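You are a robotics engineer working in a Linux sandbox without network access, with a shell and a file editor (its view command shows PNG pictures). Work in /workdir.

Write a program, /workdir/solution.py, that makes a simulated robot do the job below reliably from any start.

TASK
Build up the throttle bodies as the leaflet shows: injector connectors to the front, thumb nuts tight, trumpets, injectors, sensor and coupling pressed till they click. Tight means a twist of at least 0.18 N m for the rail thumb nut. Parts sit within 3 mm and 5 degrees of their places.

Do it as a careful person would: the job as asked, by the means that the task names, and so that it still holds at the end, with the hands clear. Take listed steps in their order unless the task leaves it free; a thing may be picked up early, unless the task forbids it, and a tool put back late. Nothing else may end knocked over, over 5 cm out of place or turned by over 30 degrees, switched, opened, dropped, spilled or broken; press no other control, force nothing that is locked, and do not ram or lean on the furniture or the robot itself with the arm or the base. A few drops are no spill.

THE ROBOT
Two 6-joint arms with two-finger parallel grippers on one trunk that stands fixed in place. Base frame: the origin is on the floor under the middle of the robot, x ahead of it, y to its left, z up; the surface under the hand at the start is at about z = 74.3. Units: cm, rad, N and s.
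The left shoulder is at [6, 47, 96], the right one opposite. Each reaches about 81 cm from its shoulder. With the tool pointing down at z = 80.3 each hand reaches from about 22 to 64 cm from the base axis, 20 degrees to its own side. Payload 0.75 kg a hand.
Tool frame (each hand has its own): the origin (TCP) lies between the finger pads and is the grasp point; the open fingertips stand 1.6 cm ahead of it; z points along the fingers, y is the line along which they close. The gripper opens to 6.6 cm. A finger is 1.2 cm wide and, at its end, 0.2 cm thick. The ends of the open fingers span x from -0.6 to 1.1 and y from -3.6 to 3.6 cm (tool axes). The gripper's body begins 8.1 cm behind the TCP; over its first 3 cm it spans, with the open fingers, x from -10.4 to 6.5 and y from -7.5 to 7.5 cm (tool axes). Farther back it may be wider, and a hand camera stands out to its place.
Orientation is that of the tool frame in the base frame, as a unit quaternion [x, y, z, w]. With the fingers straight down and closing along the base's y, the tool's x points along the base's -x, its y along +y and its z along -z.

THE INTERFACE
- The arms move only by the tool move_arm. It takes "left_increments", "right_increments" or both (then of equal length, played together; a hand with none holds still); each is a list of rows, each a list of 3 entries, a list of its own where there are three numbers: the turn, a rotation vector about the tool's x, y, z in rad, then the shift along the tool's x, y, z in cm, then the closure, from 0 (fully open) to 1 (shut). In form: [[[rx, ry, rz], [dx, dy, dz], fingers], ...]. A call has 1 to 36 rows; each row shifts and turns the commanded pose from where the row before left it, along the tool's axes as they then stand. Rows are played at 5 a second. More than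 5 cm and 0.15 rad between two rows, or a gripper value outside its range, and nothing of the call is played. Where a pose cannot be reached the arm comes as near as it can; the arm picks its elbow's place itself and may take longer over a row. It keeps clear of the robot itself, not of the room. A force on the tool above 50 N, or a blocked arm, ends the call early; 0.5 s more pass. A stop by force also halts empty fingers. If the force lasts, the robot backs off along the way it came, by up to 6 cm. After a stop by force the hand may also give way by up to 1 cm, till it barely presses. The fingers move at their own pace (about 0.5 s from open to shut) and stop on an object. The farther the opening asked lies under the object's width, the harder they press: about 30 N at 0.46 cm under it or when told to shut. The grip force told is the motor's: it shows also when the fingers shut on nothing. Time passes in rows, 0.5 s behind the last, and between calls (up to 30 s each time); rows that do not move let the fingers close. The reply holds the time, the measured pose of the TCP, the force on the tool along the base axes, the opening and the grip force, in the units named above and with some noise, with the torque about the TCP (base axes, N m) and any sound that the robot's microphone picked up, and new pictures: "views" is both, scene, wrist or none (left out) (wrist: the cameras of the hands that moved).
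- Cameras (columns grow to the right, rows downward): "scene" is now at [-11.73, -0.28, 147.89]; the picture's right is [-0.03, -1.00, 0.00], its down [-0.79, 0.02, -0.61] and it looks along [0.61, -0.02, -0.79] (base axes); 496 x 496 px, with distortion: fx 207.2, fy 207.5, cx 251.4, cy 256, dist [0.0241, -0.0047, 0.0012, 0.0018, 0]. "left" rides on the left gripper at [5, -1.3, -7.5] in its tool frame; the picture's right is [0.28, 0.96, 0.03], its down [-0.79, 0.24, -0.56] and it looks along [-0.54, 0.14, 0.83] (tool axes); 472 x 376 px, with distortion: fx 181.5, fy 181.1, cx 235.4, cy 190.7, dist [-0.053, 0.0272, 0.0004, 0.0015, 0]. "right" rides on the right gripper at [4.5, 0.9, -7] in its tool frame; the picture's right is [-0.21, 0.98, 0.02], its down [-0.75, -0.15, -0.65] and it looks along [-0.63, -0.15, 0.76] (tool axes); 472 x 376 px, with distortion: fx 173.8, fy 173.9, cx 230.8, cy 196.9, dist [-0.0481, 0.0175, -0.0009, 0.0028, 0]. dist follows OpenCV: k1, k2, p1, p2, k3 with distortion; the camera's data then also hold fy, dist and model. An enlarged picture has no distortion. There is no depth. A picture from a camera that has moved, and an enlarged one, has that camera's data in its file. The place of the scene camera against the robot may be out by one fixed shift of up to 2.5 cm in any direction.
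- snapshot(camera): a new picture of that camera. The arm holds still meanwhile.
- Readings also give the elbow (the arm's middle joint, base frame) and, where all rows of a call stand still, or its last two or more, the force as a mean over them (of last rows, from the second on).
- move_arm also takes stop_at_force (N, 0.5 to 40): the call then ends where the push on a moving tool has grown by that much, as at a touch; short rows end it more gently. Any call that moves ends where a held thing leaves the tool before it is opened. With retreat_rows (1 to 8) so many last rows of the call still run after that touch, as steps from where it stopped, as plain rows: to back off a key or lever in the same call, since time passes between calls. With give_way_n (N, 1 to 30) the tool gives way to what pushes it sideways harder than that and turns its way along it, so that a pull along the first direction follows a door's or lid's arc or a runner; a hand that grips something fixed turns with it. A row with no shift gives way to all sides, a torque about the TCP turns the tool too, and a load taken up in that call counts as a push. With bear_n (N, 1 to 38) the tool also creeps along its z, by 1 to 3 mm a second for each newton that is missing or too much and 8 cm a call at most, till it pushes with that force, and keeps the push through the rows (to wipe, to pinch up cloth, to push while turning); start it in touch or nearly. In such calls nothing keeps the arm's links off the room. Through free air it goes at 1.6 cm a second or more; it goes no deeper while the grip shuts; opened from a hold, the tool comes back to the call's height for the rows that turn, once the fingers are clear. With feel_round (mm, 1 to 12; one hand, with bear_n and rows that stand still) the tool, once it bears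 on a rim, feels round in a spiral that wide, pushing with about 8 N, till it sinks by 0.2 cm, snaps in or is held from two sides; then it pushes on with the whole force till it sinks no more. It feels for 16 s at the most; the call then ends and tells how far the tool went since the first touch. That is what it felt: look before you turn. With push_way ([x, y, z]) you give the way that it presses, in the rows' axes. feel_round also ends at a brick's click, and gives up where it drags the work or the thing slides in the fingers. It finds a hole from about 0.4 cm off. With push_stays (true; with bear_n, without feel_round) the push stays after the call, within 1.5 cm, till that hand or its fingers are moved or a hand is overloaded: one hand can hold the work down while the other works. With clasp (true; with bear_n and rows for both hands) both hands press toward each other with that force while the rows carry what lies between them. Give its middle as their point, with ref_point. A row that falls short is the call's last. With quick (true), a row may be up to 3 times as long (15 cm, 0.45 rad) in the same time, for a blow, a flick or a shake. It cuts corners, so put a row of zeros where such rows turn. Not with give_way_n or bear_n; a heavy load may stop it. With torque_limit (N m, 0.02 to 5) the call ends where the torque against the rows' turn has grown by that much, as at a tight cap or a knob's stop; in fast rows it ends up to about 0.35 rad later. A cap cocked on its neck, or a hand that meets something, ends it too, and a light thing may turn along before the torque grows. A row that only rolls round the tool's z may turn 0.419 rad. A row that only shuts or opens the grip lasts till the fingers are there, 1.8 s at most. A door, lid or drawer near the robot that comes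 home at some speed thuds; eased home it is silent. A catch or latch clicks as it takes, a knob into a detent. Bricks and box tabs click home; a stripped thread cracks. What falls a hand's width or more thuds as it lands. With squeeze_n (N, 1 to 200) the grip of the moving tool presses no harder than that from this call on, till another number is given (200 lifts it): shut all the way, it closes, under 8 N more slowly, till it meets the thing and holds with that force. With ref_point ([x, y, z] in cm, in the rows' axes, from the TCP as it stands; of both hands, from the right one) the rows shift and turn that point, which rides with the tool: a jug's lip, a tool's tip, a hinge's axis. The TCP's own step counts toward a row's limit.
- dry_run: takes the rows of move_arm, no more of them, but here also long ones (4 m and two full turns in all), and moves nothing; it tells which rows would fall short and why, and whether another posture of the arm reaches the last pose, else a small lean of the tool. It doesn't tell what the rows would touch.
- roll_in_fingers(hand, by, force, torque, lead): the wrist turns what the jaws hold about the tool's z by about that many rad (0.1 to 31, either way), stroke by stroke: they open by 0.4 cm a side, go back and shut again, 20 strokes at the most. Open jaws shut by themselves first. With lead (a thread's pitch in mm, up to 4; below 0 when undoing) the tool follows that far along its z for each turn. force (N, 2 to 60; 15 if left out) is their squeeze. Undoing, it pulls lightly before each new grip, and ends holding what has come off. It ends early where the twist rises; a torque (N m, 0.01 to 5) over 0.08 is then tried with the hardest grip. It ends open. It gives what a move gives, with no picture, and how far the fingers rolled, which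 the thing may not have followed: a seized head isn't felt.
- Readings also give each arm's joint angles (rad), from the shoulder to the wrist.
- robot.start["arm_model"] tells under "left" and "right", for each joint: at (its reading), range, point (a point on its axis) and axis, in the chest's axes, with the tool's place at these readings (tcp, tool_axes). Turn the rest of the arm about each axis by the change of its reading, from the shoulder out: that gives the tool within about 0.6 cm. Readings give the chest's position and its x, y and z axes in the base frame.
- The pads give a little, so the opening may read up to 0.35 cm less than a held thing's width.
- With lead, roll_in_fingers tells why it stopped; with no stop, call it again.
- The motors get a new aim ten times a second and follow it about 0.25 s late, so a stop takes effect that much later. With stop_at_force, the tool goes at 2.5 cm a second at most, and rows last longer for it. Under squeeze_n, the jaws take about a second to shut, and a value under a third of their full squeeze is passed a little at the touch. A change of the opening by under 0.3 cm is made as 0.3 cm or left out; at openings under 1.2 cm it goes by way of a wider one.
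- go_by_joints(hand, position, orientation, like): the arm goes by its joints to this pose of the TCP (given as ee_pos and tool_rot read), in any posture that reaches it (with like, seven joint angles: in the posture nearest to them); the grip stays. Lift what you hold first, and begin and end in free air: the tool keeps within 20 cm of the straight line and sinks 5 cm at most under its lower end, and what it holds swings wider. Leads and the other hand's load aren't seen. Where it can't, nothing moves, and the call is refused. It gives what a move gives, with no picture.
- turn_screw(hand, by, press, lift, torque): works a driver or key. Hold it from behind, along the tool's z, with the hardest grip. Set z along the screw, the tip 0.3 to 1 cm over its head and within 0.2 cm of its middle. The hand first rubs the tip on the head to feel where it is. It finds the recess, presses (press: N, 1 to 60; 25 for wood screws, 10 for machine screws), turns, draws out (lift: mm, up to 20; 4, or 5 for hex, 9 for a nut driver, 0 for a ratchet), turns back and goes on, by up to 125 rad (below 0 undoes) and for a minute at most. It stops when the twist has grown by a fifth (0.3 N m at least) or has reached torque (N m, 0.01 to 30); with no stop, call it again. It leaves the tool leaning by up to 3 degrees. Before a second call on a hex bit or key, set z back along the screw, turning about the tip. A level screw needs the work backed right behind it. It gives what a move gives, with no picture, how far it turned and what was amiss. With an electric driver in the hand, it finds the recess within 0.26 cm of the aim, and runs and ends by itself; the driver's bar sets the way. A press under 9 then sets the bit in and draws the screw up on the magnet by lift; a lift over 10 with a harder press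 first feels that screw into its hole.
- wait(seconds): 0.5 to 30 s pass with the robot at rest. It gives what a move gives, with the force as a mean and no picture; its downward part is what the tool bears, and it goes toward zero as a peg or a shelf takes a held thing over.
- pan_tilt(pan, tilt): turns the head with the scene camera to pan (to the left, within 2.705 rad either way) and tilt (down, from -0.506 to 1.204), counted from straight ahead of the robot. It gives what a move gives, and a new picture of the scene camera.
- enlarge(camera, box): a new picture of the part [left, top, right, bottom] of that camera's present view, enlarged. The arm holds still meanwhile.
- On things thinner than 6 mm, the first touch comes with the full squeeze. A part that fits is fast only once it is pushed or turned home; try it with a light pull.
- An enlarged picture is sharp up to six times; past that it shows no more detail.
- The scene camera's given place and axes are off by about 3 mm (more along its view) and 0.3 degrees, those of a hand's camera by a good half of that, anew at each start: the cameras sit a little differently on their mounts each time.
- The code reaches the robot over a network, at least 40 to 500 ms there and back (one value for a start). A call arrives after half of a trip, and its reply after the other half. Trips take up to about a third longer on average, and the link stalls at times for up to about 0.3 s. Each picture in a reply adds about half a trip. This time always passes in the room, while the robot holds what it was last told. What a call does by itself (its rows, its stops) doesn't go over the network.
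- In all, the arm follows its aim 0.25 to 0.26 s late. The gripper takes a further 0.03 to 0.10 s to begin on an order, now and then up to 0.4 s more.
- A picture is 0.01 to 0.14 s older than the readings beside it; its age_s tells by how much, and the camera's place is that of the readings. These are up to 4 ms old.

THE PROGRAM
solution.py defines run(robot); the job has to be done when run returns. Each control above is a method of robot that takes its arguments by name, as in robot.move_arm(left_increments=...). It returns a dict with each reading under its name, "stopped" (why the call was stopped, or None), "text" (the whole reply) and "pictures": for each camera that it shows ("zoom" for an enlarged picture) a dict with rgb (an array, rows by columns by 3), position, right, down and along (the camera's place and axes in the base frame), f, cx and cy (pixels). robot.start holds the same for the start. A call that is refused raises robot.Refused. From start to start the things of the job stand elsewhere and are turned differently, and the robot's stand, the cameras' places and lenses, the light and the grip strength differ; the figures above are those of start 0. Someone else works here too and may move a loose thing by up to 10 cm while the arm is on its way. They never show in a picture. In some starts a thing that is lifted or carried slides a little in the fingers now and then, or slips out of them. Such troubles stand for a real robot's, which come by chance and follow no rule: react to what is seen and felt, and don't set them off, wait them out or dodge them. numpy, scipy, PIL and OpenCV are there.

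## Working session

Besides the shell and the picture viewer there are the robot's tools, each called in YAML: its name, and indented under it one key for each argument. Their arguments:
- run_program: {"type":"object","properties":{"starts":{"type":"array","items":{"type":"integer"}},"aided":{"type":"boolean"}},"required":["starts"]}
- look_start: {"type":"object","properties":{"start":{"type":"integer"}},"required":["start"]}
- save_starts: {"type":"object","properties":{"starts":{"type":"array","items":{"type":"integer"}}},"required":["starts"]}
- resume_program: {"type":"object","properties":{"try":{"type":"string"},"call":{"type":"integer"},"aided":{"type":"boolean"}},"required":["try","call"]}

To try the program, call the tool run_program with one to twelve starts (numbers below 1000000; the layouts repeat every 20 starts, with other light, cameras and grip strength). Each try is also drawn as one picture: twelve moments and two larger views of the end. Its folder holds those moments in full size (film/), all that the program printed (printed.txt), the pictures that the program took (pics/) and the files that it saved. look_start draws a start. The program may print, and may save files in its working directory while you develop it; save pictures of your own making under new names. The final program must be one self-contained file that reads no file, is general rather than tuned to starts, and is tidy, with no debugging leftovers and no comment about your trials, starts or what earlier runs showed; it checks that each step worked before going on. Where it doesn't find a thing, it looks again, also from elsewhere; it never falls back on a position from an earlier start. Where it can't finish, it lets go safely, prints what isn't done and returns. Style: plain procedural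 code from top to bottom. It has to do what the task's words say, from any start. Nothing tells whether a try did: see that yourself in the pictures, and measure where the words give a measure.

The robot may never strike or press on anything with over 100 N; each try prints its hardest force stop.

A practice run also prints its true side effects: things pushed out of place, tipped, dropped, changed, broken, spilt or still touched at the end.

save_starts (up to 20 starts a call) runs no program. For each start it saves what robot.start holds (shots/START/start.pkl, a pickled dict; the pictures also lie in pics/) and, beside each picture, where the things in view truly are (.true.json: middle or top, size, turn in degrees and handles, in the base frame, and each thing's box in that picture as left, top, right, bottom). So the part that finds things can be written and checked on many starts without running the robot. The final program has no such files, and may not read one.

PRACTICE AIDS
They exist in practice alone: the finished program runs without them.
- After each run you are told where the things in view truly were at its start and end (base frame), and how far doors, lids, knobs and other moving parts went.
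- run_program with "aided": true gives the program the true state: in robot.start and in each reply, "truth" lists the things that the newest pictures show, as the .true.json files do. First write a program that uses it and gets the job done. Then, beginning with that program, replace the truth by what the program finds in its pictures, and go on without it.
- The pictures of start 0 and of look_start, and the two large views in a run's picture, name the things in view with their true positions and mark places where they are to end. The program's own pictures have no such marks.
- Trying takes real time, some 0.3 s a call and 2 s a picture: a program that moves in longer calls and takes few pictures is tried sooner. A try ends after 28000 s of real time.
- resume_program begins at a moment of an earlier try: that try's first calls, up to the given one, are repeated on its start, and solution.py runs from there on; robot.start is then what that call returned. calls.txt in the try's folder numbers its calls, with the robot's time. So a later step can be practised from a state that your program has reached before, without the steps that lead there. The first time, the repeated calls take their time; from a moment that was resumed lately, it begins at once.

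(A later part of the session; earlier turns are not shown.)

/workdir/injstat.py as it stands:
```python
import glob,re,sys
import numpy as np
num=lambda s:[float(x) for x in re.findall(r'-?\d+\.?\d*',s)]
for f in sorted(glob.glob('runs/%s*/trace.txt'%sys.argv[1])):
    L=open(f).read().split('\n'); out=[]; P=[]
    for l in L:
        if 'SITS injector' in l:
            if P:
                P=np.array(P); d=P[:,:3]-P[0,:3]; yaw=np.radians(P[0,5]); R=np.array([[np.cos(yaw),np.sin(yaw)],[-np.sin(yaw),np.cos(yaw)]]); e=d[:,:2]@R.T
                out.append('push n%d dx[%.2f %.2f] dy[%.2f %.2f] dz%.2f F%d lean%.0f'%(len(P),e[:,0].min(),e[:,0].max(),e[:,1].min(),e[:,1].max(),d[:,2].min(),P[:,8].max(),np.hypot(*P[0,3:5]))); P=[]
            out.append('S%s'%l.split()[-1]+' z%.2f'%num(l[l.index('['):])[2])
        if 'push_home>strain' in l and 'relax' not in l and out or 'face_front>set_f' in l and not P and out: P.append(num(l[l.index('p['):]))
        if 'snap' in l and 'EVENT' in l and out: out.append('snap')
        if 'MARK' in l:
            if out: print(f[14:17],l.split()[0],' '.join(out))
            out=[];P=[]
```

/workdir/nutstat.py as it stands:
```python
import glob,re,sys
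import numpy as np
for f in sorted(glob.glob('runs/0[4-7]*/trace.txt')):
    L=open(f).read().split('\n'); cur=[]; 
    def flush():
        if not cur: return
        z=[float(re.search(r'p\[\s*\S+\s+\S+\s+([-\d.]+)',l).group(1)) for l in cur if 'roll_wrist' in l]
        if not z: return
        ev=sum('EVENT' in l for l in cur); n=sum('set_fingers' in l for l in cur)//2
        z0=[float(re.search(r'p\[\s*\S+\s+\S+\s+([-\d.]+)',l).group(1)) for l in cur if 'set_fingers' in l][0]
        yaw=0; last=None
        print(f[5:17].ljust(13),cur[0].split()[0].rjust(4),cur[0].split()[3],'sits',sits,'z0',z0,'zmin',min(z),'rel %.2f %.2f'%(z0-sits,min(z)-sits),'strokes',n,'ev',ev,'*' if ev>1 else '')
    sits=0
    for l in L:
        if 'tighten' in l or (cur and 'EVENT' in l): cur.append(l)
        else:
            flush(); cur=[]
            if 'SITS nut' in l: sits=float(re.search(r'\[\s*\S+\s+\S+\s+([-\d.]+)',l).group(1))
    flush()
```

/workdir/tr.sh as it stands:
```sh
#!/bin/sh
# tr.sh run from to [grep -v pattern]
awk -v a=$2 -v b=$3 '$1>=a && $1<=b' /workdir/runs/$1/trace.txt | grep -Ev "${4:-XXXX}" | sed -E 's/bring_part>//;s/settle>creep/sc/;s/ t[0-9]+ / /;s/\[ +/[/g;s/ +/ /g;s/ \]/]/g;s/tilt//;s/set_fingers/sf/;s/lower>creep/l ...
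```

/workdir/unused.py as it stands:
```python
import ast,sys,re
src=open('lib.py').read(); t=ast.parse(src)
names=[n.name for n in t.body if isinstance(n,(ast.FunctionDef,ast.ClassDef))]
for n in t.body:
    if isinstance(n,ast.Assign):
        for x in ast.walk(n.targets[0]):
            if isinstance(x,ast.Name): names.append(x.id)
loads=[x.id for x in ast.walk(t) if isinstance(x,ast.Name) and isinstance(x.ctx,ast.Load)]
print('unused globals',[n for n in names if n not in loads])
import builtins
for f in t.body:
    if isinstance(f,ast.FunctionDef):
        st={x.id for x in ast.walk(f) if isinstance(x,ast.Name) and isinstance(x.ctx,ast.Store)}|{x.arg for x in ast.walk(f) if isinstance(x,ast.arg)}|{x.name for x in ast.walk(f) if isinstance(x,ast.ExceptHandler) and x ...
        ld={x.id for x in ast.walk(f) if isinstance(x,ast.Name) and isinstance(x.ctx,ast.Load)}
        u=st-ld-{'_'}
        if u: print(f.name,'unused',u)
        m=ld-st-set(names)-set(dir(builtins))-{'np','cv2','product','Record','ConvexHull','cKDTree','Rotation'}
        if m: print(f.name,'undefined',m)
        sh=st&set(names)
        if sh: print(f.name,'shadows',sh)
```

```bash
cd /workdir; python3 injstat.py 079 | grep -E '^(403|406)' | cut -c1-220; ./tr.sh 079_start406 400 424 'see_bank|park|stops so far' | cut -c1-125 | head -40; sed -i "s#runs/0\[4-7\]\*#runs/'+sys.argv[1]+'*#" nutstat.py; python3 nutstat.py 079 | cut -c10-80
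```

```text
403 363 S-15.9 z2.37 snap push n7 dx[-0.06 0.01] dy[0.00 0.13] dz-0.19 F22 lean1 S-12.1 z2.30 S-11.1 z2.33
403 481 S-15.1 z2.25 snap push n7 dx[0.00 0.09] dy[-0.07 0.00] dz-0.33 F23 lean2 S-16.1 z2.43 S-1.4 z2.15
403 556 S0.1 z2.55 snap push n15 dx[0.00 0.18] dy[0.00 0.18] dz-0.77 F27 lean1 S0.1 z2.29
406 300 S10.7 z2.22 snap push n6 dx[0.00 0.04] dy[-0.02 0.07] dz-0.13 F22 lean2 S0.2 z2.16
406 394 S-67.3 z2.18 S1.6 z2.31 snap push n8 dx[-0.09 0.00] dy[0.00 0.08] dz-0.17 F30 lean1 S-0.9 z2.13
406 537 S32.2 z2.23 S3.8 z2.30 snap push n6 dx[0.00 0.05] dy[-0.03 0.00] dz-0.16 F20 lean2 S-0.9 z2.27
400 pick>grip>travel l - p[-7.84 25.72 9.13] [14.6 22.9] yaw-124.2 F[-1 2 3] gap4.51 g0.0 T-0.01 
401 SEE see_loose l injector [-0.41 0.31 -0.05 -0.18 0.17 -3.] q 0.79
402 grip>sc l - p[-7.46 25.63 7.02] [16. 21.8] yaw-126.9 F[-13 9 0] gap2.41 g0.0 T-0.02 
403 grip>sc l - p[-7.44 26.12 7.37] [16.9 22.3] yaw-127.5 F[-2 2 -4] gap2.41 g0.1 T-0.01 
404 grip>sc l - p[-7.15 26.49 5.97] [17.5 23.2] yaw-127.3 F[-4 2 3] gap2.41 g0.0 T-0.01 
405 grip>sc l - p[-6.85 26.82 4.79] [18.4 23.9] yaw-127.2 F[1 -2 3] gap2.41 g0.1 T-0.01 
406 grip>sc l - p[-7.1 26.77 4.49] [17.8 23.9] yaw-127.1 F[-4 5 1] gap2.41 g0.1 T0.0 
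407 pick>grip>sf l - p[-7.13 26.73 4.41] [17.7 23.7] yaw-127.1 F[-8 7 2] gap1.32 g31.8 T0.02 
408 pick>creep l injector p[-6.97 26.71 2.94] [-1. -0.1] yaw-7.2 F[10 -10 -4] gap0.0 g0.1 T0.01 
409 SEE see_load l injector [0.67 -0.11 0.6 2.6 5.59 -49.43] q 0.22
410 SEE see_load l injector [-1.27 0.91 -0.77 6.34 10.73 -16.51] q 0.36
410 PRINT Trying again: the injector is not in the fingers as it should be
411 EVENT move_arm {'stopped in row 1 (left hand)': 'the held thing left the tool; the commanded pose is now the measured one
411 recover>relax l injector p[-7.01 26.72 2.93] [-0.8 -0.3] yaw-7.0 F[-8 6 -1] gap0.0 g23.7 T0.04 
411 PRINT While recovering: a move was stopped: stopped in row 1 (left hand): the held thing left the tool; the commanded pos
417 SEE bank_in s bank [-0. -0.01 0.01 0.03 -0.01 -0.] q 0.7
419 insert>line_up>travel l injector p[-6.51 -2.63 6.45] [-1.8 -2.1] yaw-149.7 F[1 -3 3] gap0.0 g23.0 T-0.04 
421 SEE see_load l injector [-0.75 0.32 0.59 -4.27 -5.88 30.7] q 0.24
422 SEE see_load l injector [0.43 0.1 1.62 0.44 -37.77 1.86] q 0.41
422 PRINT Trying again: the injector is not in the fingers as it should be
423 recover>relax l injector p[-6.11 -1.98 6.32] [-2.2 -3.7] yaw-149.4 F[9 -11 -1] gap0.0 g23.2 T-0.03 
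424 SEE see_load l injector [-0.72 0.33 0.39 -3.5 -0.7 48.49] q 0.21
373   668 l sits 8.79 z0 8.99 zmin 8.54 rel 0.20 -0.25 strokes 10 ev 1 
373   769 r sits 8.77 z0 8.81 zmin 8.37 rel 0.04 -0.40 strokes 10 ev 1 
375   474 l sits 8.91 z0 8.87 zmin 8.63 rel -0.04 -0.28 strokes 6 ev 1 
375   533 l sits 8.56 z0 9.04 zmin 8.74 rel 0.48 0.18 strokes 4 ev 1 
375   604 r sits 8.84 z0 8.83 zmin 8.51 rel -0.01 -0.33 strokes 10 ev 1
380   664 l sits 9.56 z0 9.53 zmin 8.9 rel -0.03 -0.66 strokes 11 ev 1 
380   762 r sits 9.52 z0 9.56 zmin 9.04 rel 0.04 -0.48 strokes 12 ev 1 
400   601 l sits 9.46 z0 9.72 zmin 9.07 rel 0.26 -0.39 strokes 11 ev 1 
400   704 r sits 9.44 z0 9.52 zmin 8.99 rel 0.08 -0.45 strokes 11 ev 1 
401   585 l sits 9.17 z0 9.35 zmin 8.68 rel 0.18 -0.49 strokes 10 ev 1 
401   672 r sits 9.06 z0 9.31 zmin 8.82 rel 0.25 -0.24 strokes 10 ev 1 
402   525 l sits 9.4 z0 9.58 zmin 8.87 rel 0.18 -0.53 strokes 10 ev 1 
402   623 r sits 9.14 z0 9.27 zmin 8.9 rel 0.13 -0.24 strokes 10 ev 1 
403   645 l sits 9.14 z0 9.18 zmin 9.36 rel 0.04 0.22 strokes 12 ev 1 
403   746 r sits 9.17 z0 9.44 zmin 9.04 rel 0.27 -0.13 strokes 11 ev 1 
404   627 l sits 9.24 z0 9.14 zmin 9.07 rel -0.10 -0.17 strokes 7 ev 1 
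404   693 l sits 8.74 z0 9.13 zmin 8.84 rel 0.39 0.10 strokes 5 ev 1 
404   771 r sits 9.11 z0 9.18 zmin 8.78 rel 0.07 -0.33 strokes 11 ev 1 
406   651 l sits 8.73 z0 8.82 zmin 8.76 rel 0.09 0.03 strokes 9 ev 1 
406   747 r sits 8.61 z0 8.88 zmin 8.33 rel 0.27 -0.28 strokes 10 ev 1 
407   726 l sits 8.99 z0 9.13 zmin 8.76 rel 0.14 -0.23 strokes 9 ev 1 
407   815 r sits 8.9 z0 9.43 zmin 9.02 rel 0.53 0.12 strokes 9 ev 1 
```

```bash
cd /workdir; ./tr.sh 079_start404 627 730 'see_bank|park|stops so far|tighten>sf' | sed 's/tighten>//' | cut -c1-100 | head -90
```

```text
627 tighten l - p[-10.89 -3.32 12.7] [1.7 1.2] yaw-10.7 F[0 0 3] gap3.82 g0.1 T-0.04 
628 sc l - p[-10.83 -3.34 11.55] [1.2 0.7] yaw-10.3 F[-2 1 2] gap3.82 g0.1 T-0.05 
629 sc l - p[-10.76 -3.27 11.23] [1.4 0.6] yaw-10.3 F[-1 0 2] gap3.82 g0.1 T0.01 
630 sc l - p[-10.79 -3.23 9.43] [0.5 0.3] yaw-10.4 F[-2 2 2] gap3.82 g0.1 T-0.09 
631 sc l - p[-10.86 -3.22 9.2] [0.1 0.4] yaw-10.6 F[-2 3 3] gap3.82 g0.0 T0.05 
632 sc l - p[-10.9 -3.23 9.01] [-0.1 0.1] yaw-10.6 F[-3 7 1] gap3.82 g0.0 T0.02 
633 sc l - p[-10.66 -3.2 9.12] [0.4 0.6] yaw-10.5 F[0 -1 -4] gap3.82 g0.1 T0.0 
634 sf l - p[-10.65 -3.22 9.14] [0.4 0.5] yaw-10.8 F[3 -3 -1] gap2.32 g33.4 T0.01 
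635 roll_wrist l - p[-11.01 -2.86 9.07] [0.4 0.7] yaw83.3 F[4 -3 -8] gap2.32 g33.1 T0.05 
636 sf l - p[-10.89 -2.87 9.39] [0.9 0.6] yaw83.0 F[2 -3 -5] gap3.82 g0.0 T0.02 
637 roll_wrist l - p[-10.46 -3.28 9.58] [1.1 0.4] yaw-8.3 F[1 -2 -2] gap3.82 g0.1 T-0.05 
638 sf l - p[-10.45 -3.35 9.55] [1.1 0.3] yaw-8.1 F[2 -4 -1] gap2.32 g33.0 T-0.04 
639 roll_wrist l - p[-11.04 -2.83 9.5] [0.6 0.8] yaw83.9 F[1 0 -4] gap2.32 g33.2 T0.04 
640 sf l - p[-10.91 -2.87 9.55] [0.8 0.7] yaw83.6 F[0 1 -4] gap3.82 g0.0 T-0.01 
641 roll_wrist l - p[-10.59 -3.26 9.56] [1. 0.6] yaw-8.2 F[0 0 -3] gap3.82 g0.2 T0.0 
642 sf l - p[-10.54 -3.42 9.56] [0.9 0.7] yaw-8.3 F[1 -2 -3] gap2.33 g32.4 T0.05 
643 roll_wrist l - p[-11.06 -2.77 9.47] [0.8 0.9] yaw83.4 F[1 1 -3] gap2.33 g33.0 T0.08 
644 sf l - p[-10.99 -2.94 9.46] [0.7 0.6] yaw83.2 F[0 1 -4] gap3.83 g0.1 T0.02 
645 roll_wrist l - p[-10.37 -3.19 9.64] [1.3 1.3] yaw-8.2 F[3 -6 -2] gap3.83 g0.1 T-0.02 
646 sf l - p[-10.33 -3.43 9.66] [1.3 0.7] yaw-8.2 F[1 -3 -3] gap2.26 g32.6 T0.03 
647 roll_wrist l - p[-10.9 -2.95 9.57] [1. 0.8] yaw83.4 F[-1 0 -5] gap2.24 g33.0 T0.01 
648 sf l - p[-10.9 -2.94 9.57] [1. 0.8] yaw83.3 F[0 1 -4] gap3.84 g0.0 T0.02 
649 roll_wrist l - p[-10.46 -3.27 9.75] [1.2 0.8] yaw-8.1 F[2 -3 -2] gap3.84 g0.1 T-0.02 
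650 sf l - p[-10.41 -3.52 9.76] [0.9 0.8] yaw-8.5 F[0 -2 -2] gap2.3 g32.9 T0.02 
651 roll_wrist l - p[-10.98 -2.86 9.65] [0.9 1.] yaw83.1 F[0 2 -4] gap2.3 g32.9 T0.02 
652 sf l - p[-10.96 -2.93 9.65] [0.9 0.8] yaw82.8 F[-1 2 -3] gap3.8 g0.0 T0.0 
653 roll_wrist l - p[-10.54 -3.14 9.81] [1.2 1.1] yaw-8.5 F[0 -1 -2] gap3.8 g0.1 T-0.03 
654 sf l - p[-10.5 -3.44 9.81] [1.2 0.8] yaw-8.3 F[-1 0 -4] gap2.27 g32.5 T0.0 
655 EVENT move_arm {'stopped in row 6 (left hand)': 'the torque grew by the amount asked; the comman
655 roll_wrist l - p[-11.19 -3.69 9.74] [0.2 0.4] yaw-83.5 F[0 -2 5] gap2.27 g33.1 T-0.03 
656 wring>sf l - p[-11.18 -3.7 9.74] [0.2 0.3] yaw-83.1 F[0 -1 2] gap2.27 g33.0 T-0.01 
657 wring>roll_wrist l - p[-11.2 -3.69 9.73] [0.2 0.4] yaw-85.3 F[1 0 1] gap2.27 g33.0 T0.07 
658 wring>roll_wrist l - p[-11.24 -3.7 9.72] [0.1 0.4] yaw-88.3 F[-1 2 5] gap2.27 g33.1 T0.01 
659 wring>roll_wrist l - p[-11.29 -3.73 9.72] [0. 0.3] yaw-91.1 F[-1 1 5] gap2.26 g32.8 T0.06 
660 wring>roll_wrist l - p[-11.33 -3.7 9.73] [-0. 0.4] yaw-94.3 F[-1 2 4] gap2.24 g33.1 T0.05 
661 wring>roll_wrist l - p[-11.38 -3.71 9.73] [-0.1 0.4] yaw-96.9 F[-2 4 3] gap2.23 g33.1 T0.09 
662 wring>roll_wrist l - p[-11.42 -3.73 9.73] [-0.2 0.3] yaw-99.8 F[-3 5 2] gap2.22 g33.0 T0.07 
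663 wring>roll_wrist l - p[-11.45 -3.75 9.71] [-0.2 0.2] yaw-102.7 F[-1 2 7] gap2.21 g32.7 T0.12 
664 wring>roll_wrist l - p[-11.49 -3.76 9.71] [-0.3 0.2] yaw-105.6 F[-1 3 5] gap2.2 g32.9 T0.08 
665 wring>roll_wrist l - p[-11.52 -3.74 9.71] [-0.3 0.2] yaw-108.4 F[-2 4 7] gap2.2 g33.2 T0.1 
666 wring>roll_wrist l - p[-11.55 -3.73 9.71] [-0.1 0.] yaw-111.2 F[-1 2 9] gap2.2 g32.8 T0.04 
667 wring>roll_wrist l - p[-11.6 -3.72 9.71] [-0.2 0.] yaw-114.1 F[-3 6 7] gap2.2 g32.8 T0.07 
668 wring>roll_wrist l - p[-11.64 -3.71 9.7] [-0.3 0.1] yaw-117.1 F[-2 6 7] gap2.2 g33.2 T0.04 
669 wring>roll_wrist l - p[-11.63 -3.73 9.7] [-0.3 -0.] yaw-115.2 F[-2 4 4] gap2.2 g32.7 T0.02 
670 wring>sf l - p[-11.38 -3.64 9.72] [0.4 0.2] yaw-115.1 F[1 -1 1] gap3.8 g0.0 T-0.05 
671 wring>roll_wrist l - p[-11.52 -3.47 9.71] [0.4 0.4] yaw-150.6 F[0 -1 0] gap3.8 g0.0 T0.02 
672 wring>sf l - p[-11.68 -3.21 9.71] [0.2 0.6] yaw-150.7 F[-1 3 0] gap2.36 g32.7 T-0.03 
673 wring>roll_wrist l - p[-11.68 -3.2 9.71] [0.2 0.6] yaw-153.3 F[2 0 0] gap2.36 g33.1 T0.02 
674 wring>roll_wrist l - p[-11.69 -3.18 9.71] [0.2 0.6] yaw-156.0 F[3 -1 0] gap2.36 g32.7 T0.05 
675 wring>roll_wrist l - p[-11.69 -3.17 9.71] [0.2 0.6] yaw-158.8 F[2 3 0] gap2.36 g32.8 T0.0 
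676 wring>roll_wrist l - p[-11.7 -3.14 9.71] [0.2 0.6] yaw-161.6 F[2 3 0] gap2.36 g33.1 T0.03 
677 wring>roll_wrist l - p[-11.7 -3.13 9.71] [0.2 0.6] yaw-164.8 F[2 3 0] gap2.36 g33.2 T0.05 
678 wring>roll_wrist l - p[-11.72 -3.1 9.71] [0.2 0.6] yaw-167.6 F[2 3 0] gap2.36 g33.2 T0.03 
679 wring>roll_wrist l - p[-11.72 -3.09 9.71] [0.2 0.6] yaw-170.3 F[3 1 0] gap2.36 g33.3 T0.04 
680 wring>roll_wrist l - p[-11.72 -3.07 9.71] [0.2 0.6] yaw-173.0 F[3 1 0] gap2.36 g33.3 T0.0 
681 wring>roll_wrist l - p[-11.72 -3.05 9.71] [0.2 0.6] yaw-176.2 F[3 1 0] gap2.36 g33.4 T0.04 
682 wring>roll_wrist l - p[-11.72 -3.04 9.71] [0.2 0.6] yaw-178.9 F[3 1 0] gap2.36 g32.5 T0.07 
683 wring>roll_wrist l - p[-11.72 -3.01 9.71] [0.2 0.7] yaw178.2 F[3 1 0] gap2.36 g33.3 T0.01 
684 wring>roll_wrist l - p[-11.73 -3. 9.72] [0.2 0.6] yaw175.5 F[3 1 0] gap2.36 g32.8 T0.06 
685 wring>roll_wrist l - p[-11.73 -3.01 9.72] [0.2 0.6] yaw177.2 F[2 2 0] gap2.36 g33.2 T-0.01 
686 wring>sf l - p[-11.6 -3.28 9.7] [0.3 0.5] yaw177.1 F[0 1 -1] gap3.76 g0.0 T0.0 
687 wring>roll_wrist l - p[-11.52 -3.51 9.68] [0.2 0.5] yaw-151.1 F[1 0 0] gap3.76 g0.1 T-0.01 
688 glide l - p[-11.18 -3.22 14.76] [1.8 1.3] yaw-150.3 F[0 0 -4] gap3.76 g0.1 T0.03 
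690 inspect>hover>travel l - p[-11.22 -3.24 13.77] [2.3 1.2] yaw-153.4 F[1 -2 3] gap5.46 g0.0 T0.0 
692 SEE inspect l nut [-0. -0.03 -1.27 -0.83 -1.11 0.47] q 0.61
692 SITS nut [-11.01 -3.18 8.74] [-1. 0.7] 30.9
693 tighten l - p[-10.83 -3.13 12.74] [1.3 1.] yaw-9.4 F[1 -1 2] gap3.76 g0.0 T0.02 
694 sc l - p[-10.82 -3.14 11.58] [0.8 0.7] yaw-9.7 F[-1 2 2] gap3.76 g0.0 T0.02 
695 sc l - p[-10.99 -3.29 9.27] [-0.7 0.] yaw-10.0 F[-1 2 3] gap3.76 g0.1 T-0.02 
696 sc l - p[-10.83 -3.29 9.14] [-0.3 0.1] yaw-10.0 F[-1 2 3] gap3.76 g0.1 T-0.07 
697 sf l - p[-10.81 -3.25 9.13] [-0.2 -0.2] yaw-9.8 F[0 3 3] gap2.33 g32.9 T-0.05 
698 roll_wrist l - p[-11.04 -2.95 9.05] [0. -0.2] yaw84.1 F[0 1 3] gap2.33 g33.3 T0.03 
699 sf l - p[-11.03 -2.95 9.06] [-0.4 0.3] yaw84.0 F[1 0 2] gap3.83 g0.0 T-0.01 
700 roll_wrist l - p[-10.7 -3.33 8.99] [-0.1 0.2] yaw-7.8 F[1 -1 2] gap3.83 g0.0 T-0.04 
701 sf l - p[-10.73 -3.25 8.99] [0.2 -0.2] yaw-7.6 F[1 -1 1] gap2.3 g33.4 T-0.03 
702 roll_wrist l - p[-11.02 -2.86 8.92] [0. 0.1] yaw84.5 F[2 0 0] gap2.3 g32.9 T0.04 
703 sf l - p[-11.05 -2.99 8.93] [-0.1 -0.2] yaw84.4 F[-2 3 1] gap3.8 g0.1 T0.0 
704 roll_wrist l - p[-10.79 -3.44 8.94] [-0.1 -0.5] yaw-7.2 F[-1 2 1] gap3.8 g0.0 T-0.04 
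705 sf l - p[-10.81 -3.24 8.94] [-0.2 -0.] yaw-7.2 F[1 0 0] gap2.3 g33.3 T-0.04 
706 roll_wrist l - p[-11.03 -2.94 8.89] [0. -0.1] yaw84.3 F[2 -1 0] gap2.3 g32.9 T0.06 
707 sf l - p[-11.02 -2.96 8.86] [0. -0.1] yaw84.2 F[1 0 1] gap3.8 g0.0 T0.04 
708 roll_wrist l - p[-10.77 -3.44 8.87] [-0. -0.4] yaw-7.5 F[-1 2 1] gap3.8 g0.1 T-0.05 
709 sf l - p[-10.81 -3.24 8.89] [-0.1 0.] yaw-7.0 F[0 2 0] gap2.3 g32.9 T-0.05 
710 EVENT move_arm {'stopped in row 21 (left hand)': 'the torque grew by the amount asked; the comma
710 roll_wrist l - p[-11.05 -2.93 8.84] [-0.1 -0.1] yaw85.9 F[1 0 0] gap2.3 g33.2 T-0.22 
711 wring>sf l - p[-11.05 -2.93 8.84] [-0.1 -0.1] yaw86.2 F[0 0 -2] gap2.3 g33.0 T-0.14 
712 wring>roll_wrist l - p[-11.04 -2.92 8.84] [-0.1 -0.1] yaw85.1 F[2 -4 3] gap2.3 g33.4 T0.15 
713 wring>roll_wrist l - p[-11.03 -2.92 8.84] [0.1 0.] yaw82.6 F[3 -5 6] gap2.3 g33.1 T0.25 
714 wring>roll_wrist l - p[-11.03 -2.94 8.85] [0. -0.1] yaw79.7 F[0 -1 0] gap2.3 g33.1 T0.27 
715 wring>roll_wrist l - p[-11.02 -2.94 8.85] [0. -0.] yaw77.5 F[-2 2 0] gap2.3 g32.5 T0.39 
```

```bash
cd /workdir; awk 'length>120' lib.py; python3 unused.py; rm -rf runs/049* runs/05[0-8]* runs/06[0-8]*/pics
```

```text
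unused globals ['run']
```

run_program:
  starts: [408,409,410,411,412,413,414,415,416,417,418,419]

```text
start 408: the program ran to its end; ended at 1809 s after 1004 calls; force stops 0; side effects: none; picture: runs/080_start408/film.png
truly, at the start (base frame, cm): trumpet seal ring middle [38.9, -9.5, 74.8]; trumpet seal ring middle [33.7, -30.6, 74.8]; trumpet seal ring middle [61.7, -29.8, 74.8]; fuel rail middle [40.9, 38.7, 75.9], turned -22.0 degrees; short intake trumpet middle [50.1, -29.8, 76.3], turned -89.0 degrees; green injector middle [57.4, 26.9, 77.5], turned -89.0 degrees; long intake trumpet middle [41.1, -55.7, 77.3], turned 96.0 degrees; green injector middle [57.4, 22.4, 77.5], turned -89.0 degrees; short intake trumpet middle [50.8, -38.3, 76.3], turned -79.0 degrees; green injector middle [57.5, 17.9, 77.5], turned -89.0 degrees; air pressure sensor middle [57.8, 31.4, 76.9], turned -89.0 degrees; fuel coupling middle [44.0, 12.9, 76.0], turned 108.0 degrees; rail thumb nut middle [31.0, 11.4, 75.1], turned -174.0 degrees; rail thumb nut middle [42.3, 22.1, 75.1], turned 135.0 degrees; throttle body bank middle [50.8, -6.2, 79.3], turned -93.0 degrees
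truly, at the end (base frame, cm): trumpet seal ring middle [33.0, 2.7, 80.5]; trumpet seal ring middle [33.1, -4.4, 80.5]; trumpet seal ring middle [33.0, -11.5, 80.5]; fuel rail middle [27.8, -4.3, 82.3], turned -91.0 degrees; short intake trumpet middle [33.2, 2.7, 82.8], turned -63.0 degrees; green injector middle [27.5, 2.8, 79.2], turned -92.0 degrees; long intake trumpet middle [33.0, -4.4, 83.9], turned 148.0 degrees; green injector middle [27.3, -4.3, 79.2], turned -91.0 degrees; short intake trumpet middle [32.8, -11.5, 82.8], turned -24.0 degrees; green injector middle [27.1, -11.3, 79.2], turned -91.0 degrees; air pressure sensor middle [34.1, 7.9, 78.6], turned -95.0 degrees; fuel coupling middle [27.8, -4.3, 84.3], turned 80.0 degrees; rail thumb nut middle [27.5, -15.1, 83.3], turned 119.0 degrees; rail thumb nut middle [28.1, 6.5, 83.3], turned 7.0 degrees
done 1004 real 1999 cpu 95

start 409: the program ran to its end; ended at 2291 s after 1144 calls; force stops 0; side effects: none; picture: runs/080_start409/film.png
truly, at the start (base frame, cm): trumpet seal ring middle [34.9, -39.7, 74.8]; trumpet seal ring middle [71.0, -38.0, 74.8]; trumpet seal ring middle [44.9, -17.4, 74.8]; fuel rail middle [54.2, 25.3, 75.9], turned -93.0 degrees; short intake trumpet middle [58.0, -52.8, 76.3], turned 37.0 degrees; green injector middle [66.3, 25.3, 77.5], turned -94.0 degrees; long intake trumpet middle [62.3, -27.2, 77.3], turned 105.0 degrees; green injector middle [65.9, 20.9, 77.5], turned -94.0 degrees; short intake trumpet middle [58.8, -36.4, 76.3], turned 71.0 degrees; green injector middle [65.6, 16.4, 77.5], turned -94.0 degrees; air pressure sensor middle [67.1, 29.8, 77.0], turned -94.0 degrees; fuel coupling middle [39.5, 9.6, 76.0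], turned 82.0 degrees; rail thumb nut middle [43.1, 24.6, 75.2], turned 135.0 degrees; rail thumb nut middle [49.3, 15.8, 75.2], turned -11.0 degrees; throttle body bank middle [57.1, -6.3, 79.3], turned -46.0 degrees
truly, at the end (base frame, cm): trumpet seal ring middle [33.6, -4.0, 80.6]; trumpet seal ring middle [33.5, -11.0, 80.6]; trumpet seal ring middle [33.7, 3.2, 80.6]; fuel rail middle [28.3, -4.0, 82.3], turned -90.0 degrees; short intake trumpet middle [33.6, 3.0, 82.9], turned 96.0 degrees; green injector middle [27.8, -11.2, 79.2], turned -89.0 degrees; long intake trumpet middle [33.6, -4.1, 83.9], turned 134.0 degrees; short intake trumpet middle [33.6, -11.2, 82.9], turned 130.0 degrees; air pressure sensor middle [34.3, 8.3, 78.7], turned -123.0 degrees; fuel coupling middle [28.2, -4.0, 84.3], turned 38.0 degrees; rail thumb nut middle [28.3, 6.8, 83.4], turned 11.0 degrees; rail thumb nut middle [28.3, -14.9, 83.4], turned -84.0 degrees
done 1144 real 2415 cpu 207

start 410: the program ran to its end; ended at 1971 s after 1124 calls; force stops 0; side effects: none; picture: runs/080_start410/film.png
truly, at the start (base frame, cm): trumpet seal ring middle [37.3, -5.9, 74.3]; trumpet seal ring middle [32.3, -37.3, 74.3]; trumpet seal ring middle [66.9, -13.6, 74.3]; fuel rail middle [54.2, 27.6, 75.5], turned -113.0 degrees; short intake trumpet middle [49.1, -44.4, 75.9], turned -97.0 degrees; green injector middle [60.0, 28.8, 77.1], turned -95.0 degrees; long intake trumpet middle [61.5, -36.6, 76.9], turned 85.0 degrees; green injector middle [59.6, 24.3, 77.1], turned -95.0 degrees; short intake trumpet middle [49.9, -28.2, 75.9], turned 40.0 degrees; green injector middle [59.2, 19.7, 77.1], turned -95.0 degrees; air pressure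 sensor middle [60.9, 33.3, 76.6], turned -95.0 degrees; fuel coupling middle [36.7, 14.5, 75.6], turned 47.0 degrees; rail thumb nut middle [46.8, 25.3, 74.7], turned 107.0 degrees; rail thumb nut middle [46.7, 35.9, 74.7], turned 106.0 degrees; throttle body bank middle [52.1, -2.5, 78.9], turned -82.0 degrees
truly, at the end (base frame, cm): trumpet seal ring middle [32.4, 3.1, 80.2]; trumpet seal ring middle [32.5, -4.3, 80.2]; trumpet seal ring middle [32.6, -11.2, 80.2]; fuel rail middle [27.2, -4.2, 82.0], turned 90.0 degrees; short intake trumpet middle [32.6, -11.4, 82.6], turned -57.0 degrees; green injector middle [26.7, -4.2, 78.9], turned -88.0 degrees; long intake trumpet middle [32.5, -4.1, 83.6], turned 137.0 degrees; green injector middle [26.7, -11.4, 78.9], turned -91.0 degrees; short intake trumpet middle [32.5, 3.1, 82.6], turned 75.0 degrees; green injector middle [26.6, 3.1, 78.9], turned -91.0 degrees; air pressure sensor middle [33.2, 8.5, 78.3], turned -99.0 degrees; fuel coupling middle [27.2, -4.2, 84.0], turned 36.0 degrees; rail thumb nut middle [27.1, 6.9, 83.1], turned 35.0 degrees; rail thumb nut middle [27.3, -15.2, 83.1], turned -39.0 degrees
done 1124 real 2174 cpu 113

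start 411: the program ran to its end; ended at 2026 s after 1194 calls; force stops 0; side effects: none; picture: runs/080_start411/film.png
truly, at the start (base frame, cm): trumpet seal ring middle [40.4, -21.1, 73.6]; trumpet seal ring middle [64.4, -48.4, 73.6]; trumpet seal ring middle [70.4, -25.7, 73.6]; fuel rail middle [38.5, 16.6, 74.8], turned -73.0 degrees; short intake trumpet middle [45.1, -54.7, 75.2], turned 51.0 degrees; green injector middle [58.9, 26.0, 76.4], turned -90.0 degrees; long intake trumpet middle [61.1, -29.0, 76.2], turned -48.0 degrees; green injector middle [58.8, 21.6, 76.4], turned -90.0 degrees; short intake trumpet middle [54.8, -43.0, 75.2], turned 100.0 degrees; green injector middle [58.8, 17.2, 76.4], turned -90.0 degrees; air pressure sensor middle [59.4, 30.5, 75.8], turned -90.0 degrees; fuel coupling middle [44.2, 15.3, 74.9], turned 95.0 degrees; rail thumb nut middle [53.9, 23.4, 74.0], turned 108.0 degrees; rail thumb nut middle [50.5, 29.2, 74.0], turned 52.0 degrees; throttle body bank middle [52.1, -6.3, 78.1], turned -91.0 degrees
truly, at the end (base frame, cm): trumpet seal ring middle [32.2, -3.9, 79.4]; trumpet seal ring middle [32.0, -10.9, 79.4]; fuel rail middle [27.1, -4.0, 81.1], turned -92.0 degrees; short intake trumpet middle [32.1, -11.1, 81.7], turned 148.0 degrees; long intake trumpet middle [32.3, -4.1, 82.7], turned -17.0 degrees; short intake trumpet middle [32.6, 3.0, 81.7], turned 162.0 degrees; air pressure sensor middle [33.5, 8.1, 77.5], turned 146.0 degrees; fuel coupling middle [27.1, -4.0, 83.1], turned 80.0 degrees; rail thumb nut middle [26.8, -14.6, 82.1], turned 138.0 degrees; rail thumb nut middle [27.5, 6.8, 82.1], turned -77.0 degrees
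done 1194 real 2377 cpu 122

start 412: the program ran to its end; ended at 1719 s after 1051 calls; force stops 0; side effects: none; picture: runs/080_start412/film.png
truly, at the start (base frame, cm): trumpet seal ring middle [75.7, -42.4, 75.3]; trumpet seal ring middle [38.6, 0.0, 75.3]; trumpet seal ring middle [41.9, -43.0, 75.3]; fuel rail middle [55.2, 41.7, 76.5], turned 177.0 degrees; short intake trumpet middle [56.8, -52.4, 76.9], turned 76.0 degrees; green injector middle [59.0, 24.7, 78.1], turned -86.0 degrees; long intake trumpet middle [56.8, -44.5, 77.9], turned 117.0 degrees; green injector middle [59.3, 20.1, 78.1], turned -86.0 degrees; short intake trumpet middle [66.8, -27.1, 76.9], turned 83.0 degrees; green injector middle [59.6, 15.6, 78.1], turned -86.0 degrees; air pressure sensor middle [59.1, 29.3, 77.6], turned -86.0 degrees; fuel coupling middle [51.5, 14.4, 76.6], turned 92.0 degrees; rail thumb nut middle [54.3, 19.4, 75.7], turned 75.0 degrees; rail thumb nut middle [48.8, 28.7, 75.7], turned 134.0 degrees; throttle body bank middle [54.5, -6.7, 79.9], turned -119.0 degrees
truly, at the end (base frame, cm): trumpet seal ring middle [32.9, -12.2, 81.2]; trumpet seal ring middle [33.4, 2.2, 81.2]; trumpet seal ring middle [33.0, -5.0, 81.2]; fuel rail middle [27.7, -4.8, 83.0], turned 88.0 degrees; short intake trumpet middle [33.3, 2.3, 83.6], turned 74.0 degrees; long intake trumpet middle [33.1, -4.9, 84.6], turned 175.0 degrees; short intake trumpet middle [32.8, -12.1, 83.6], turned 112.0 degrees; air pressure sensor middle [34.3, 7.6, 79.3], turned -117.0 degrees; fuel coupling middle [27.7, -4.8, 85.0], turned 30.0 degrees; rail thumb nut middle [27.3, -15.7, 84.1], turned -25.0 degrees; rail thumb nut middle [28.2, 6.3,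 84.1], turned 45.0 degrees
done 1051 real 1881 cpu 107

start 413: the program ran to its end; ended at 2268 s after 1218 calls; force stops 0; side effects: none; picture: runs/080_start413/film.png
truly, at the start (base frame, cm): trumpet seal ring middle [28.7, -21.1, 73.8]; trumpet seal ring middle [34.3, -13.5, 73.8]; trumpet seal ring middle [40.2, -62.4, 73.8]; fuel rail middle [65.2, -9.4, 74.9], turned 45.0 degrees; short intake trumpet middle [61.0, -55.6, 75.3], turned 97.0 degrees; green injector middle [59.1, 17.8, 76.5], turned -97.0 degrees; long intake trumpet middle [53.9, -38.8, 76.3], turned 78.0 degrees; green injector middle [58.5, 13.4, 76.5], turned -97.0 degrees; short intake trumpet middle [55.2, -50.0, 75.3], turned 87.0 degrees; green injector middle [58.0, 9.0, 76.5], turned -97.0 degrees; air pressure sensor middle [60.1, 22.1, 76.0], turned -97.0 degrees; fuel coupling middle [32.5, 1.2, 75.0], turned 72.0 degrees; rail thumb nut middle [41.7, 14.3, 74.2], turned 160.0 degrees; rail thumb nut middle [50.8, 26.4, 74.2], turned 88.0 degrees; throttle body bank middle [48.8, -12.4, 78.3], turned -100.0 degrees
truly, at the end (base frame, cm): trumpet seal ring middle [33.4, -4.5, 79.5]; trumpet seal ring middle [33.8, -11.2, 79.5]; fuel rail middle [28.3, -4.4, 81.2], turned 92.0 degrees; short intake trumpet middle [33.7, -11.3, 81.8], turned -178.0 degrees; long intake trumpet middle [33.5, -4.3, 82.8], turned 137.0 degrees; short intake trumpet middle [33.2, 2.8, 81.8], turned 147.0 degrees; air pressure sensor middle [33.8, 8.0, 77.6], turned -124.0 degrees; fuel coupling middle [28.3, -4.4, 83.2], turned 81.0 degrees; rail thumb nut middle [27.9, 6.3, 82.3], turned -80.0 degrees; rail thumb nut middle [28.6, -15.2, 82.3], turned -111.0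 degrees
done 1218 real 2559 cpu 121

start 414: the program ran to its end; ended at 2124 s after 1081 calls; force stops 0; side effects: none; picture: runs/080_start414/film.png
truly, at the start (base frame, cm): trumpet seal ring middle [34.1, -19.8, 74.0]; trumpet seal ring middle [62.3, -51.9, 74.0]; trumpet seal ring middle [73.7, -43.1, 74.0]; fuel rail middle [54.3, 26.8, 75.2], turned -90.0 degrees; short intake trumpet middle [52.5, -53.2, 75.6], turned 90.0 degrees; green injector middle [62.9, 22.9, 76.8], turned -89.0 degrees; long intake trumpet middle [62.2, -43.7, 76.7], turned -17.0 degrees; green injector middle [62.9, 18.2, 76.8], turned -89.0 degrees; short intake trumpet middle [56.3, -34.0, 75.6], turned 106.0 degrees; green injector middle [63.0, 13.5, 76.8], turned -89.0 degrees; air pressure sensor middle [63.4, 27.6, 76.3], turned -89.0 degrees; fuel coupling middle [42.0, 4.2, 75.3], turned 91.0 degrees; rail thumb nut middle [38.0, 15.9, 74.3], turned 53.0 degrees; rail thumb nut middle [38.5, 22.7, 74.3], turned 81.0 degrees; throttle body bank middle [57.3, -10.5, 78.7], turned -100.0 degrees
truly, at the end (base frame, cm): trumpet seal ring middle [34.0, 2.8, 80.0]; trumpet seal ring middle [33.6, -4.6, 80.0]; trumpet seal ring middle [33.1, -12.1, 80.0]; fuel rail middle [27.9, -4.3, 81.8], turned -94.0 degrees; short intake trumpet middle [33.9, 2.7, 82.5], turned 145.0 degrees; green injector middle [26.9, -11.9, 78.6], turned -78.0 degrees; long intake trumpet middle [33.4, -4.7, 83.5], turned 42.0 degrees; green injector middle [27.4, -4.3, 78.6], turned -93.0 degrees; short intake trumpet middle [32.9, -12.2, 82.5], turned 162.0 degrees; green injector middle [27.9, 3.1, 78.6], turned -93.0 degrees; air pressure sensor middle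 [35.0, 8.2, 78.0], turned 128.0 degrees; fuel coupling middle [27.9, -4.3, 83.9], turned 58.0 degrees; rail thumb nut middle [27.2, -15.7, 83.0], turned -100.0 degrees; rail thumb nut middle [28.7, 7.0, 83.0], turned 164.0 degrees
done 1081 real 2131 cpu 108

start 415: the program ran to its end; ended at 1868 s after 902 calls; force stops 0; side effects: none; picture: runs/080_start415/film.png
truly, at the start (base frame, cm): trumpet seal ring middle [30.8, -3.3, 74.6]; trumpet seal ring middle [54.2, -26.4, 74.6]; trumpet seal ring middle [52.7, -47.2, 74.6]; fuel rail middle [59.9, 11.9, 75.8], turned -80.0 degrees; short intake trumpet middle [65.6, -38.4, 76.1], turned 103.0 degrees; green injector middle [52.8, 37.8, 77.4], turned -84.0 degrees; long intake trumpet middle [64.6, -26.0, 77.2], turned 95.0 degrees; green injector middle [53.3, 33.4, 77.4], turned -84.0 degrees; short intake trumpet middle [50.7, -18.2, 76.1], turned 111.0 degrees; green injector middle [53.8, 28.9, 77.4], turned -84.0 degrees; air pressure sensor middle [52.9, 42.3, 76.8], turned -84.0 degrees; fuel coupling middle [33.0, 26.6, 75.9], turned 76.0 degrees; rail thumb nut middle [44.5, 28.3, 75.0], turned -133.0 degrees; rail thumb nut middle [33.0, 40.4, 75.0], turned 114.0 degrees; throttle body bank middle [49.3, 5.2, 79.1], turned -64.0 degrees
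truly, at the end (base frame, cm): trumpet seal ring middle [33.2, 3.1, 80.4]; trumpet seal ring middle [33.7, -11.1, 80.4]; trumpet seal ring middle [33.4, -3.7, 80.4]; fuel rail middle [28.1, -4.1, 82.1], turned -88.0 degrees; short intake trumpet middle [33.7, -10.9, 82.7], turned 163.0 degrees; long intake trumpet middle [33.4, -3.8, 83.7], turned 124.0 degrees; green injector middle [27.6, -4.1, 79.0], turned -87.0 degrees; short intake trumpet middle [33.0, 3.3, 82.7], turned 143.0 degrees; green injector middle [27.9, -11.2, 79.0], turned -87.0 degrees; air pressure sensor middle [33.6, 8.5, 78.5], turned -112.0 degrees; fuel coupling middle [28.1, -4.1, 84.1], turned 48.0 degrees; rail thumb nut middle [27.7, 6.8, 83.2], turned 152.0 degrees; rail thumb nut middle [28.6, -14.9, 83.2], turned 102.0 degrees
done 902 real 2003 cpu 133

start 416: the program ran to its end; ended at 2038 s after 1056 calls; force stops 0; side effects: none; picture: runs/080_start416/film.png
truly, at the start (base frame, cm): trumpet seal ring middle [37.6, -25.0, 74.7]; trumpet seal ring middle [70.0, -24.6, 74.7]; trumpet seal ring middle [45.0, -19.9, 74.7]; fuel rail middle [41.1, 10.5, 75.9], turned -62.0 degrees; short intake trumpet middle [67.4, -14.7, 76.3], turned -75.0 degrees; green injector middle [64.4, 38.0, 77.6], turned -91.0 degrees; long intake trumpet middle [58.4, -32.4, 77.4], turned 117.0 degrees; green injector middle [64.3, 33.4, 77.6], turned -91.0 degrees; short intake trumpet middle [57.3, -22.1, 76.3], turned 120.0 degrees; green injector middle [64.3, 28.8, 77.6], turned -91.0 degrees; air pressure sensor middle [65.0, 42.6, 77.0], turned -91.0 degrees; fuel coupling middle [59.8, 28.9, 76.0], turned 120.0 degrees; rail thumb nut middle [56.6, 24.3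, 75.1], turned 95.0 degrees; rail thumb nut middle [48.3, 33.0, 75.1], turned -132.0 degrees; throttle body bank middle [57.7, 5.4, 79.4], turned -60.0 degrees
truly, at the end (base frame, cm): trumpet seal ring middle [33.0, -4.1, 80.7]; trumpet seal ring middle [33.3, -11.3, 80.7]; trumpet seal ring middle [32.5, 3.1, 80.7]; fuel rail middle [27.5, -4.2, 82.5], turned -88.0 degrees; short intake trumpet middle [32.6, 3.2, 83.1], turned 16.0 degrees; green injector middle [27.2, -11.6, 79.3], turned -86.0 degrees; long intake trumpet middle [32.9, -4.1, 84.1], turned -178.0 degrees; green injector middle [27.0, -4.3, 79.3], turned -86.0 degrees; short intake trumpet middle [33.2, -11.4, 83.1], turned -89.0 degrees; green injector middle [26.7, 3.0, 79.3], turned -90.0 degrees; air pressure sensor middle [33.1, 8.6, 78.7], turned -149.0 degrees; fuel coupling middle [27.4, -4.2, 84.5], turned 62.0 degrees; rail thumb nut middle [27.9, -15.4, 83.6], turned 153.0 degrees; rail thumb nut middle [27.1, 6.9, 83.6], turned -28.0 degrees
done 1056 real 2257 cpu 137

start 417: the program ran to its end; ended at 1948 s after 1009 calls; force stops 0; side effects: none; picture: runs/080_start417/film.png
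truly, at the start (base frame, cm): trumpet seal ring middle [40.7, -26.9, 74.4]; trumpet seal ring middle [66.3, -11.2, 74.4]; trumpet seal ring middle [67.1, -21.3, 74.4]; fuel rail middle [52.1, 30.8, 75.7], turned 100.0 degrees; short intake trumpet middle [69.4, -46.8, 76.1], turned -37.0 degrees; green injector middle [58.0, 29.5, 77.3], turned -85.0 degrees; long intake trumpet middle [58.6, -22.7, 77.1], turned -49.0 degrees; green injector middle [58.4, 24.8, 77.3], turned -85.0 degrees; short intake trumpet middle [59.4, -34.6, 76.1], turned 111.0 degrees; green injector middle [58.8, 20.2, 77.3], turned -85.0 degrees; air pressure sensor middle [58.2, 34.2, 76.7], turned -85.0 degrees; fuel coupling middle [38.9, 10.0, 75.8], turned 79.0 degrees; rail thumb nut middle [35.6, 22.7, 74.8], turned 74.0 degrees; rail thumb nut middle [47.7, 21.0, 74.8], turned 82.0 degrees
truly, at the end (base frame, cm): trumpet seal ring middle [33.9, 2.6, 80.5]; trumpet seal ring middle [33.1, -12.1, 80.5]; trumpet seal ring middle [33.6, -4.8, 80.5]; fuel rail middle [28.1, -4.7, 82.3], turned 87.0 degrees; short intake trumpet middle [33.1, -12.2, 82.9], turned 21.0 degrees; green injector middle [27.8, 2.8, 79.1], turned -93.0 degrees; long intake trumpet middle [33.5, -4.9, 83.9], turned -51.0 degrees; green injector middle [27.5, -4.6, 79.1], turned -92.0 degrees; short intake trumpet middle [33.8, 2.5, 82.9], turned 169.0 degrees; green injector middle [27.2, -12.0, 79.1], turned -92.0 degrees; air pressure sensor middle [34.8, 7.9, 78.5], turned 123.0 degrees; fuel coupling middle [28.1, -4.7, 84.4], turned 45.0 degrees; rail thumb nut middle [27.5, -15.9, 83.4], turned -180.0 degrees; rail thumb nut middle [28.6, 6.6, 83.4], turned 111.0 degrees
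done 1009 real 2034 cpu 109

start 418: the program ran to its end; ended at 1917 s after 950 calls; force stops 0; side effects: none; picture: runs/080_start418/film.png
truly, at the start (base frame, cm): trumpet seal ring middle [36.2, -4.8, 73.6]; trumpet seal ring middle [31.4, -38.0, 73.6]; trumpet seal ring middle [68.7, -22.9, 73.6]; fuel rail middle [32.9, 37.2, 74.8], turned -180.0 degrees; short intake trumpet middle [59.7, -36.3, 75.2], turned 104.0 degrees; green injector middle [54.9, 27.4, 76.5], turned -84.0 degrees; long intake trumpet middle [56.3, -51.1, 76.3], turned 95.0 degrees; green injector middle [55.4, 22.6, 76.5], turned -84.0 degrees; short intake trumpet middle [54.6, -28.5, 75.2], turned -63.0 degrees; green injector middle [55.9, 17.8, 76.5], turned -84.0 degrees; air pressure sensor middle [55.0, 32.2, 75.9], turned -84.0 degrees; fuel coupling middle [40.7, 29.9, 74.1], turned 44.0 degrees; rail thumb nut middle [34.6, 15.2, 74.0], turned 48.0 degrees; rail thumb nut middle [44.6, 13.6, 74.0], turned 116.0 degrees; throttle body bank middle [52.6, -5.7, 78.4], turned -61.0 degrees
truly, at the end (base frame, cm): trumpet seal ring middle [33.7, -4.1, 79.8]; trumpet seal ring middle [33.7, 3.4, 79.8]; trumpet seal ring middle [33.8, -11.7, 79.8]; fuel rail middle [28.1, -4.3, 81.6], turned -90.0 degrees; short intake trumpet middle [33.6, 3.4, 82.2], turned 164.0 degrees; green injector middle [27.4, 3.3, 78.3], turned -90.0 degrees; long intake trumpet middle [33.6, -4.2, 83.3], turned 154.0 degrees; green injector middle [27.5, -4.3, 78.3], turned -89.0 degrees; short intake trumpet middle [33.7, -11.8, 82.2], turned -1.0 degrees; green injector middle [27.5, -11.8, 78.3], turned -90.0 degrees; air pressure sensor middle [34.4, 9.0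, 77.7], turned -115.0 degrees; fuel coupling middle [28.1, -4.3, 83.7], turned 31.0 degrees; rail thumb nut middle [28.0, 7.3, 82.7], turned -111.0 degrees; rail thumb nut middle [28.1, -15.8, 82.7], turned 56.0 degrees
done 950 real 2071 cpu 129

start 419: the program ran to its end; ended at 1975 s after 1081 calls; force stops 0; side effects: none; picture: runs/080_start419/film.png
truly, at the start (base frame, cm): trumpet seal ring middle [38.2, 3.2, 74.2]; trumpet seal ring middle [25.1, -23.7, 74.2]; trumpet seal ring middle [52.4, -43.6, 74.2]; fuel rail middle [44.5, 45.9, 75.4], turned 8.0 degrees; short intake trumpet middle [62.1, -50.0, 75.8], turned -93.0 degrees; green injector middle [55.6, 31.0, 77.1], turned -88.0 degrees; long intake trumpet middle [52.2, -26.9, 76.9], turned 14.0 degrees; green injector middle [55.7, 26.3, 77.1], turned -88.0 degrees; short intake trumpet middle [49.9, -36.3, 75.8], turned 93.0 degrees; green injector middle [55.9, 21.5, 77.1], turned -88.0 degrees; air pressure sensor middle [55.1, 38.5, 76.5], turned -86.0 degrees; fuel coupling middle [35.9, 19.2, 74.7], turned 78.0 degrees; rail thumb nut middle [42.7, 22.7, 74.6], turned 105.0 degrees; rail thumb nut middle [49.7, 23.7, 74.6], turned 136.0 degrees; throttle body bank middle [48.8, -1.2, 79.0], turned -107.0 degrees
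truly, at the end (base frame, cm): trumpet seal ring middle [33.1, 2.8, 80.3]; trumpet seal ring middle [32.9, -4.7, 80.3]; trumpet seal ring middle [32.9, -12.5, 80.3]; fuel rail middle [27.4, -4.9, 82.1], turned -91.0 degrees; short intake trumpet middle [33.1, 2.6, 82.8], turned -42.0 degrees; green injector middle [27.0, 2.7, 78.9], turned -90.0 degrees; long intake trumpet middle [32.9, -4.9, 83.9], turned 41.0 degrees; green injector middle [26.8, -4.8, 78.9], turned -91.0 degrees; short intake trumpet middle [32.8, -12.5, 82.8], turned 150.0 degrees; air pressure sensor middle [34.0, 8.2, 78.3], turned 1.0 degrees; fuel coupling middle [27.4, -4.9, 84.2], turned 29.0 degrees; rail thumb nut middle [27.2, -16.3, 83.3], turned -160.0 degrees; rail thumb nut middle [27.6, 6.7, 83.3], turned -96.0 degrees
done 1081 real 2210 cpu 129
```

```bash
cd /workdir; cat > pr.sh <<'E'
#!/bin/sh
for d in /workdir/runs/$1_*; do grep -E 'PRINT' $d/trace.txt | cut -c1-130 | uniq -f1 -c | head -8 | sed "s/^ */${d##*start} /"; done
python3 /workdir/injstat.py $1 | awk '{print $(NF-1)}' | tr '\n' ' '; echo
E
chmod +x pr.sh; ./pr.sh 080; python3 injstat.py 080 | grep ^414 | cut -c1-250
```

```text
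409 1 140 PRINT Trying again: a move was stopped: stopped in row 19 (left hand): the held thing left the tool; the commanded pose is now
409 1 711 PRINT Trying again: the fingers missed the nut
409 1 974 PRINT Trying again: the ring is not in the fingers as it should be
410 1 94 PRINT Trying again: the coupling is not in the fingers as it should be
410 1 299 PRINT Trying again: a move was stopped: stopped in row 6 (left hand): the held thing left the tool; the commanded pose is now 
410 1 1062 PRINT Trying again: a move was stopped: stopped in row 5 (right hand): the held thing left the tool; the commanded pose is no
414 1 297 PRINT Trying again: the injector does not come off its seat
414 1 311 PRINT The injector has clicked home 16 degrees askew and cannot be pulled off.
414 1 996 PRINT Trying again: a move was stopped: stopped in row 6 (right hand): the held thing left the tool; the commanded pose is now
418 2 383 PRINT Trying again: the rail does not lie as it did
S0.1 S-0.3 S0.5 S0.6 S-0.5 S-0.1 S-1.6 S0.3 S-0.8 S0.2 S-0.8 S0.1 S2.0 S0.1 S-0.0 S-0.3 S-0.4 S-1.2 S15.5 S-0.2 S-0.2 S-0.1 S-0.5 S-0.6 S0.6 S1.2 S-1.6 S0.0 S-0.4 S0.3 S-0.7 S-0.3 S0.6 S-1.8 S-0.9 S0.5 
414 311 S15.5 z2.39 S15.5 z2.33
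414 397 S-50.7 z2.47 S1.6 z2.43 snap push n2 dx[0.00 0.05] dy[0.00 0.10] dz-0.13 F4 lean1 S-0.2 z2.32
414 484 S89.8 z2.64 S-2.3 z2.49 snap push n2 dx[0.00 0.02] dy[-0.07 0.00] dz-0.13 F4 lean1 S-0.2 z2.46
```

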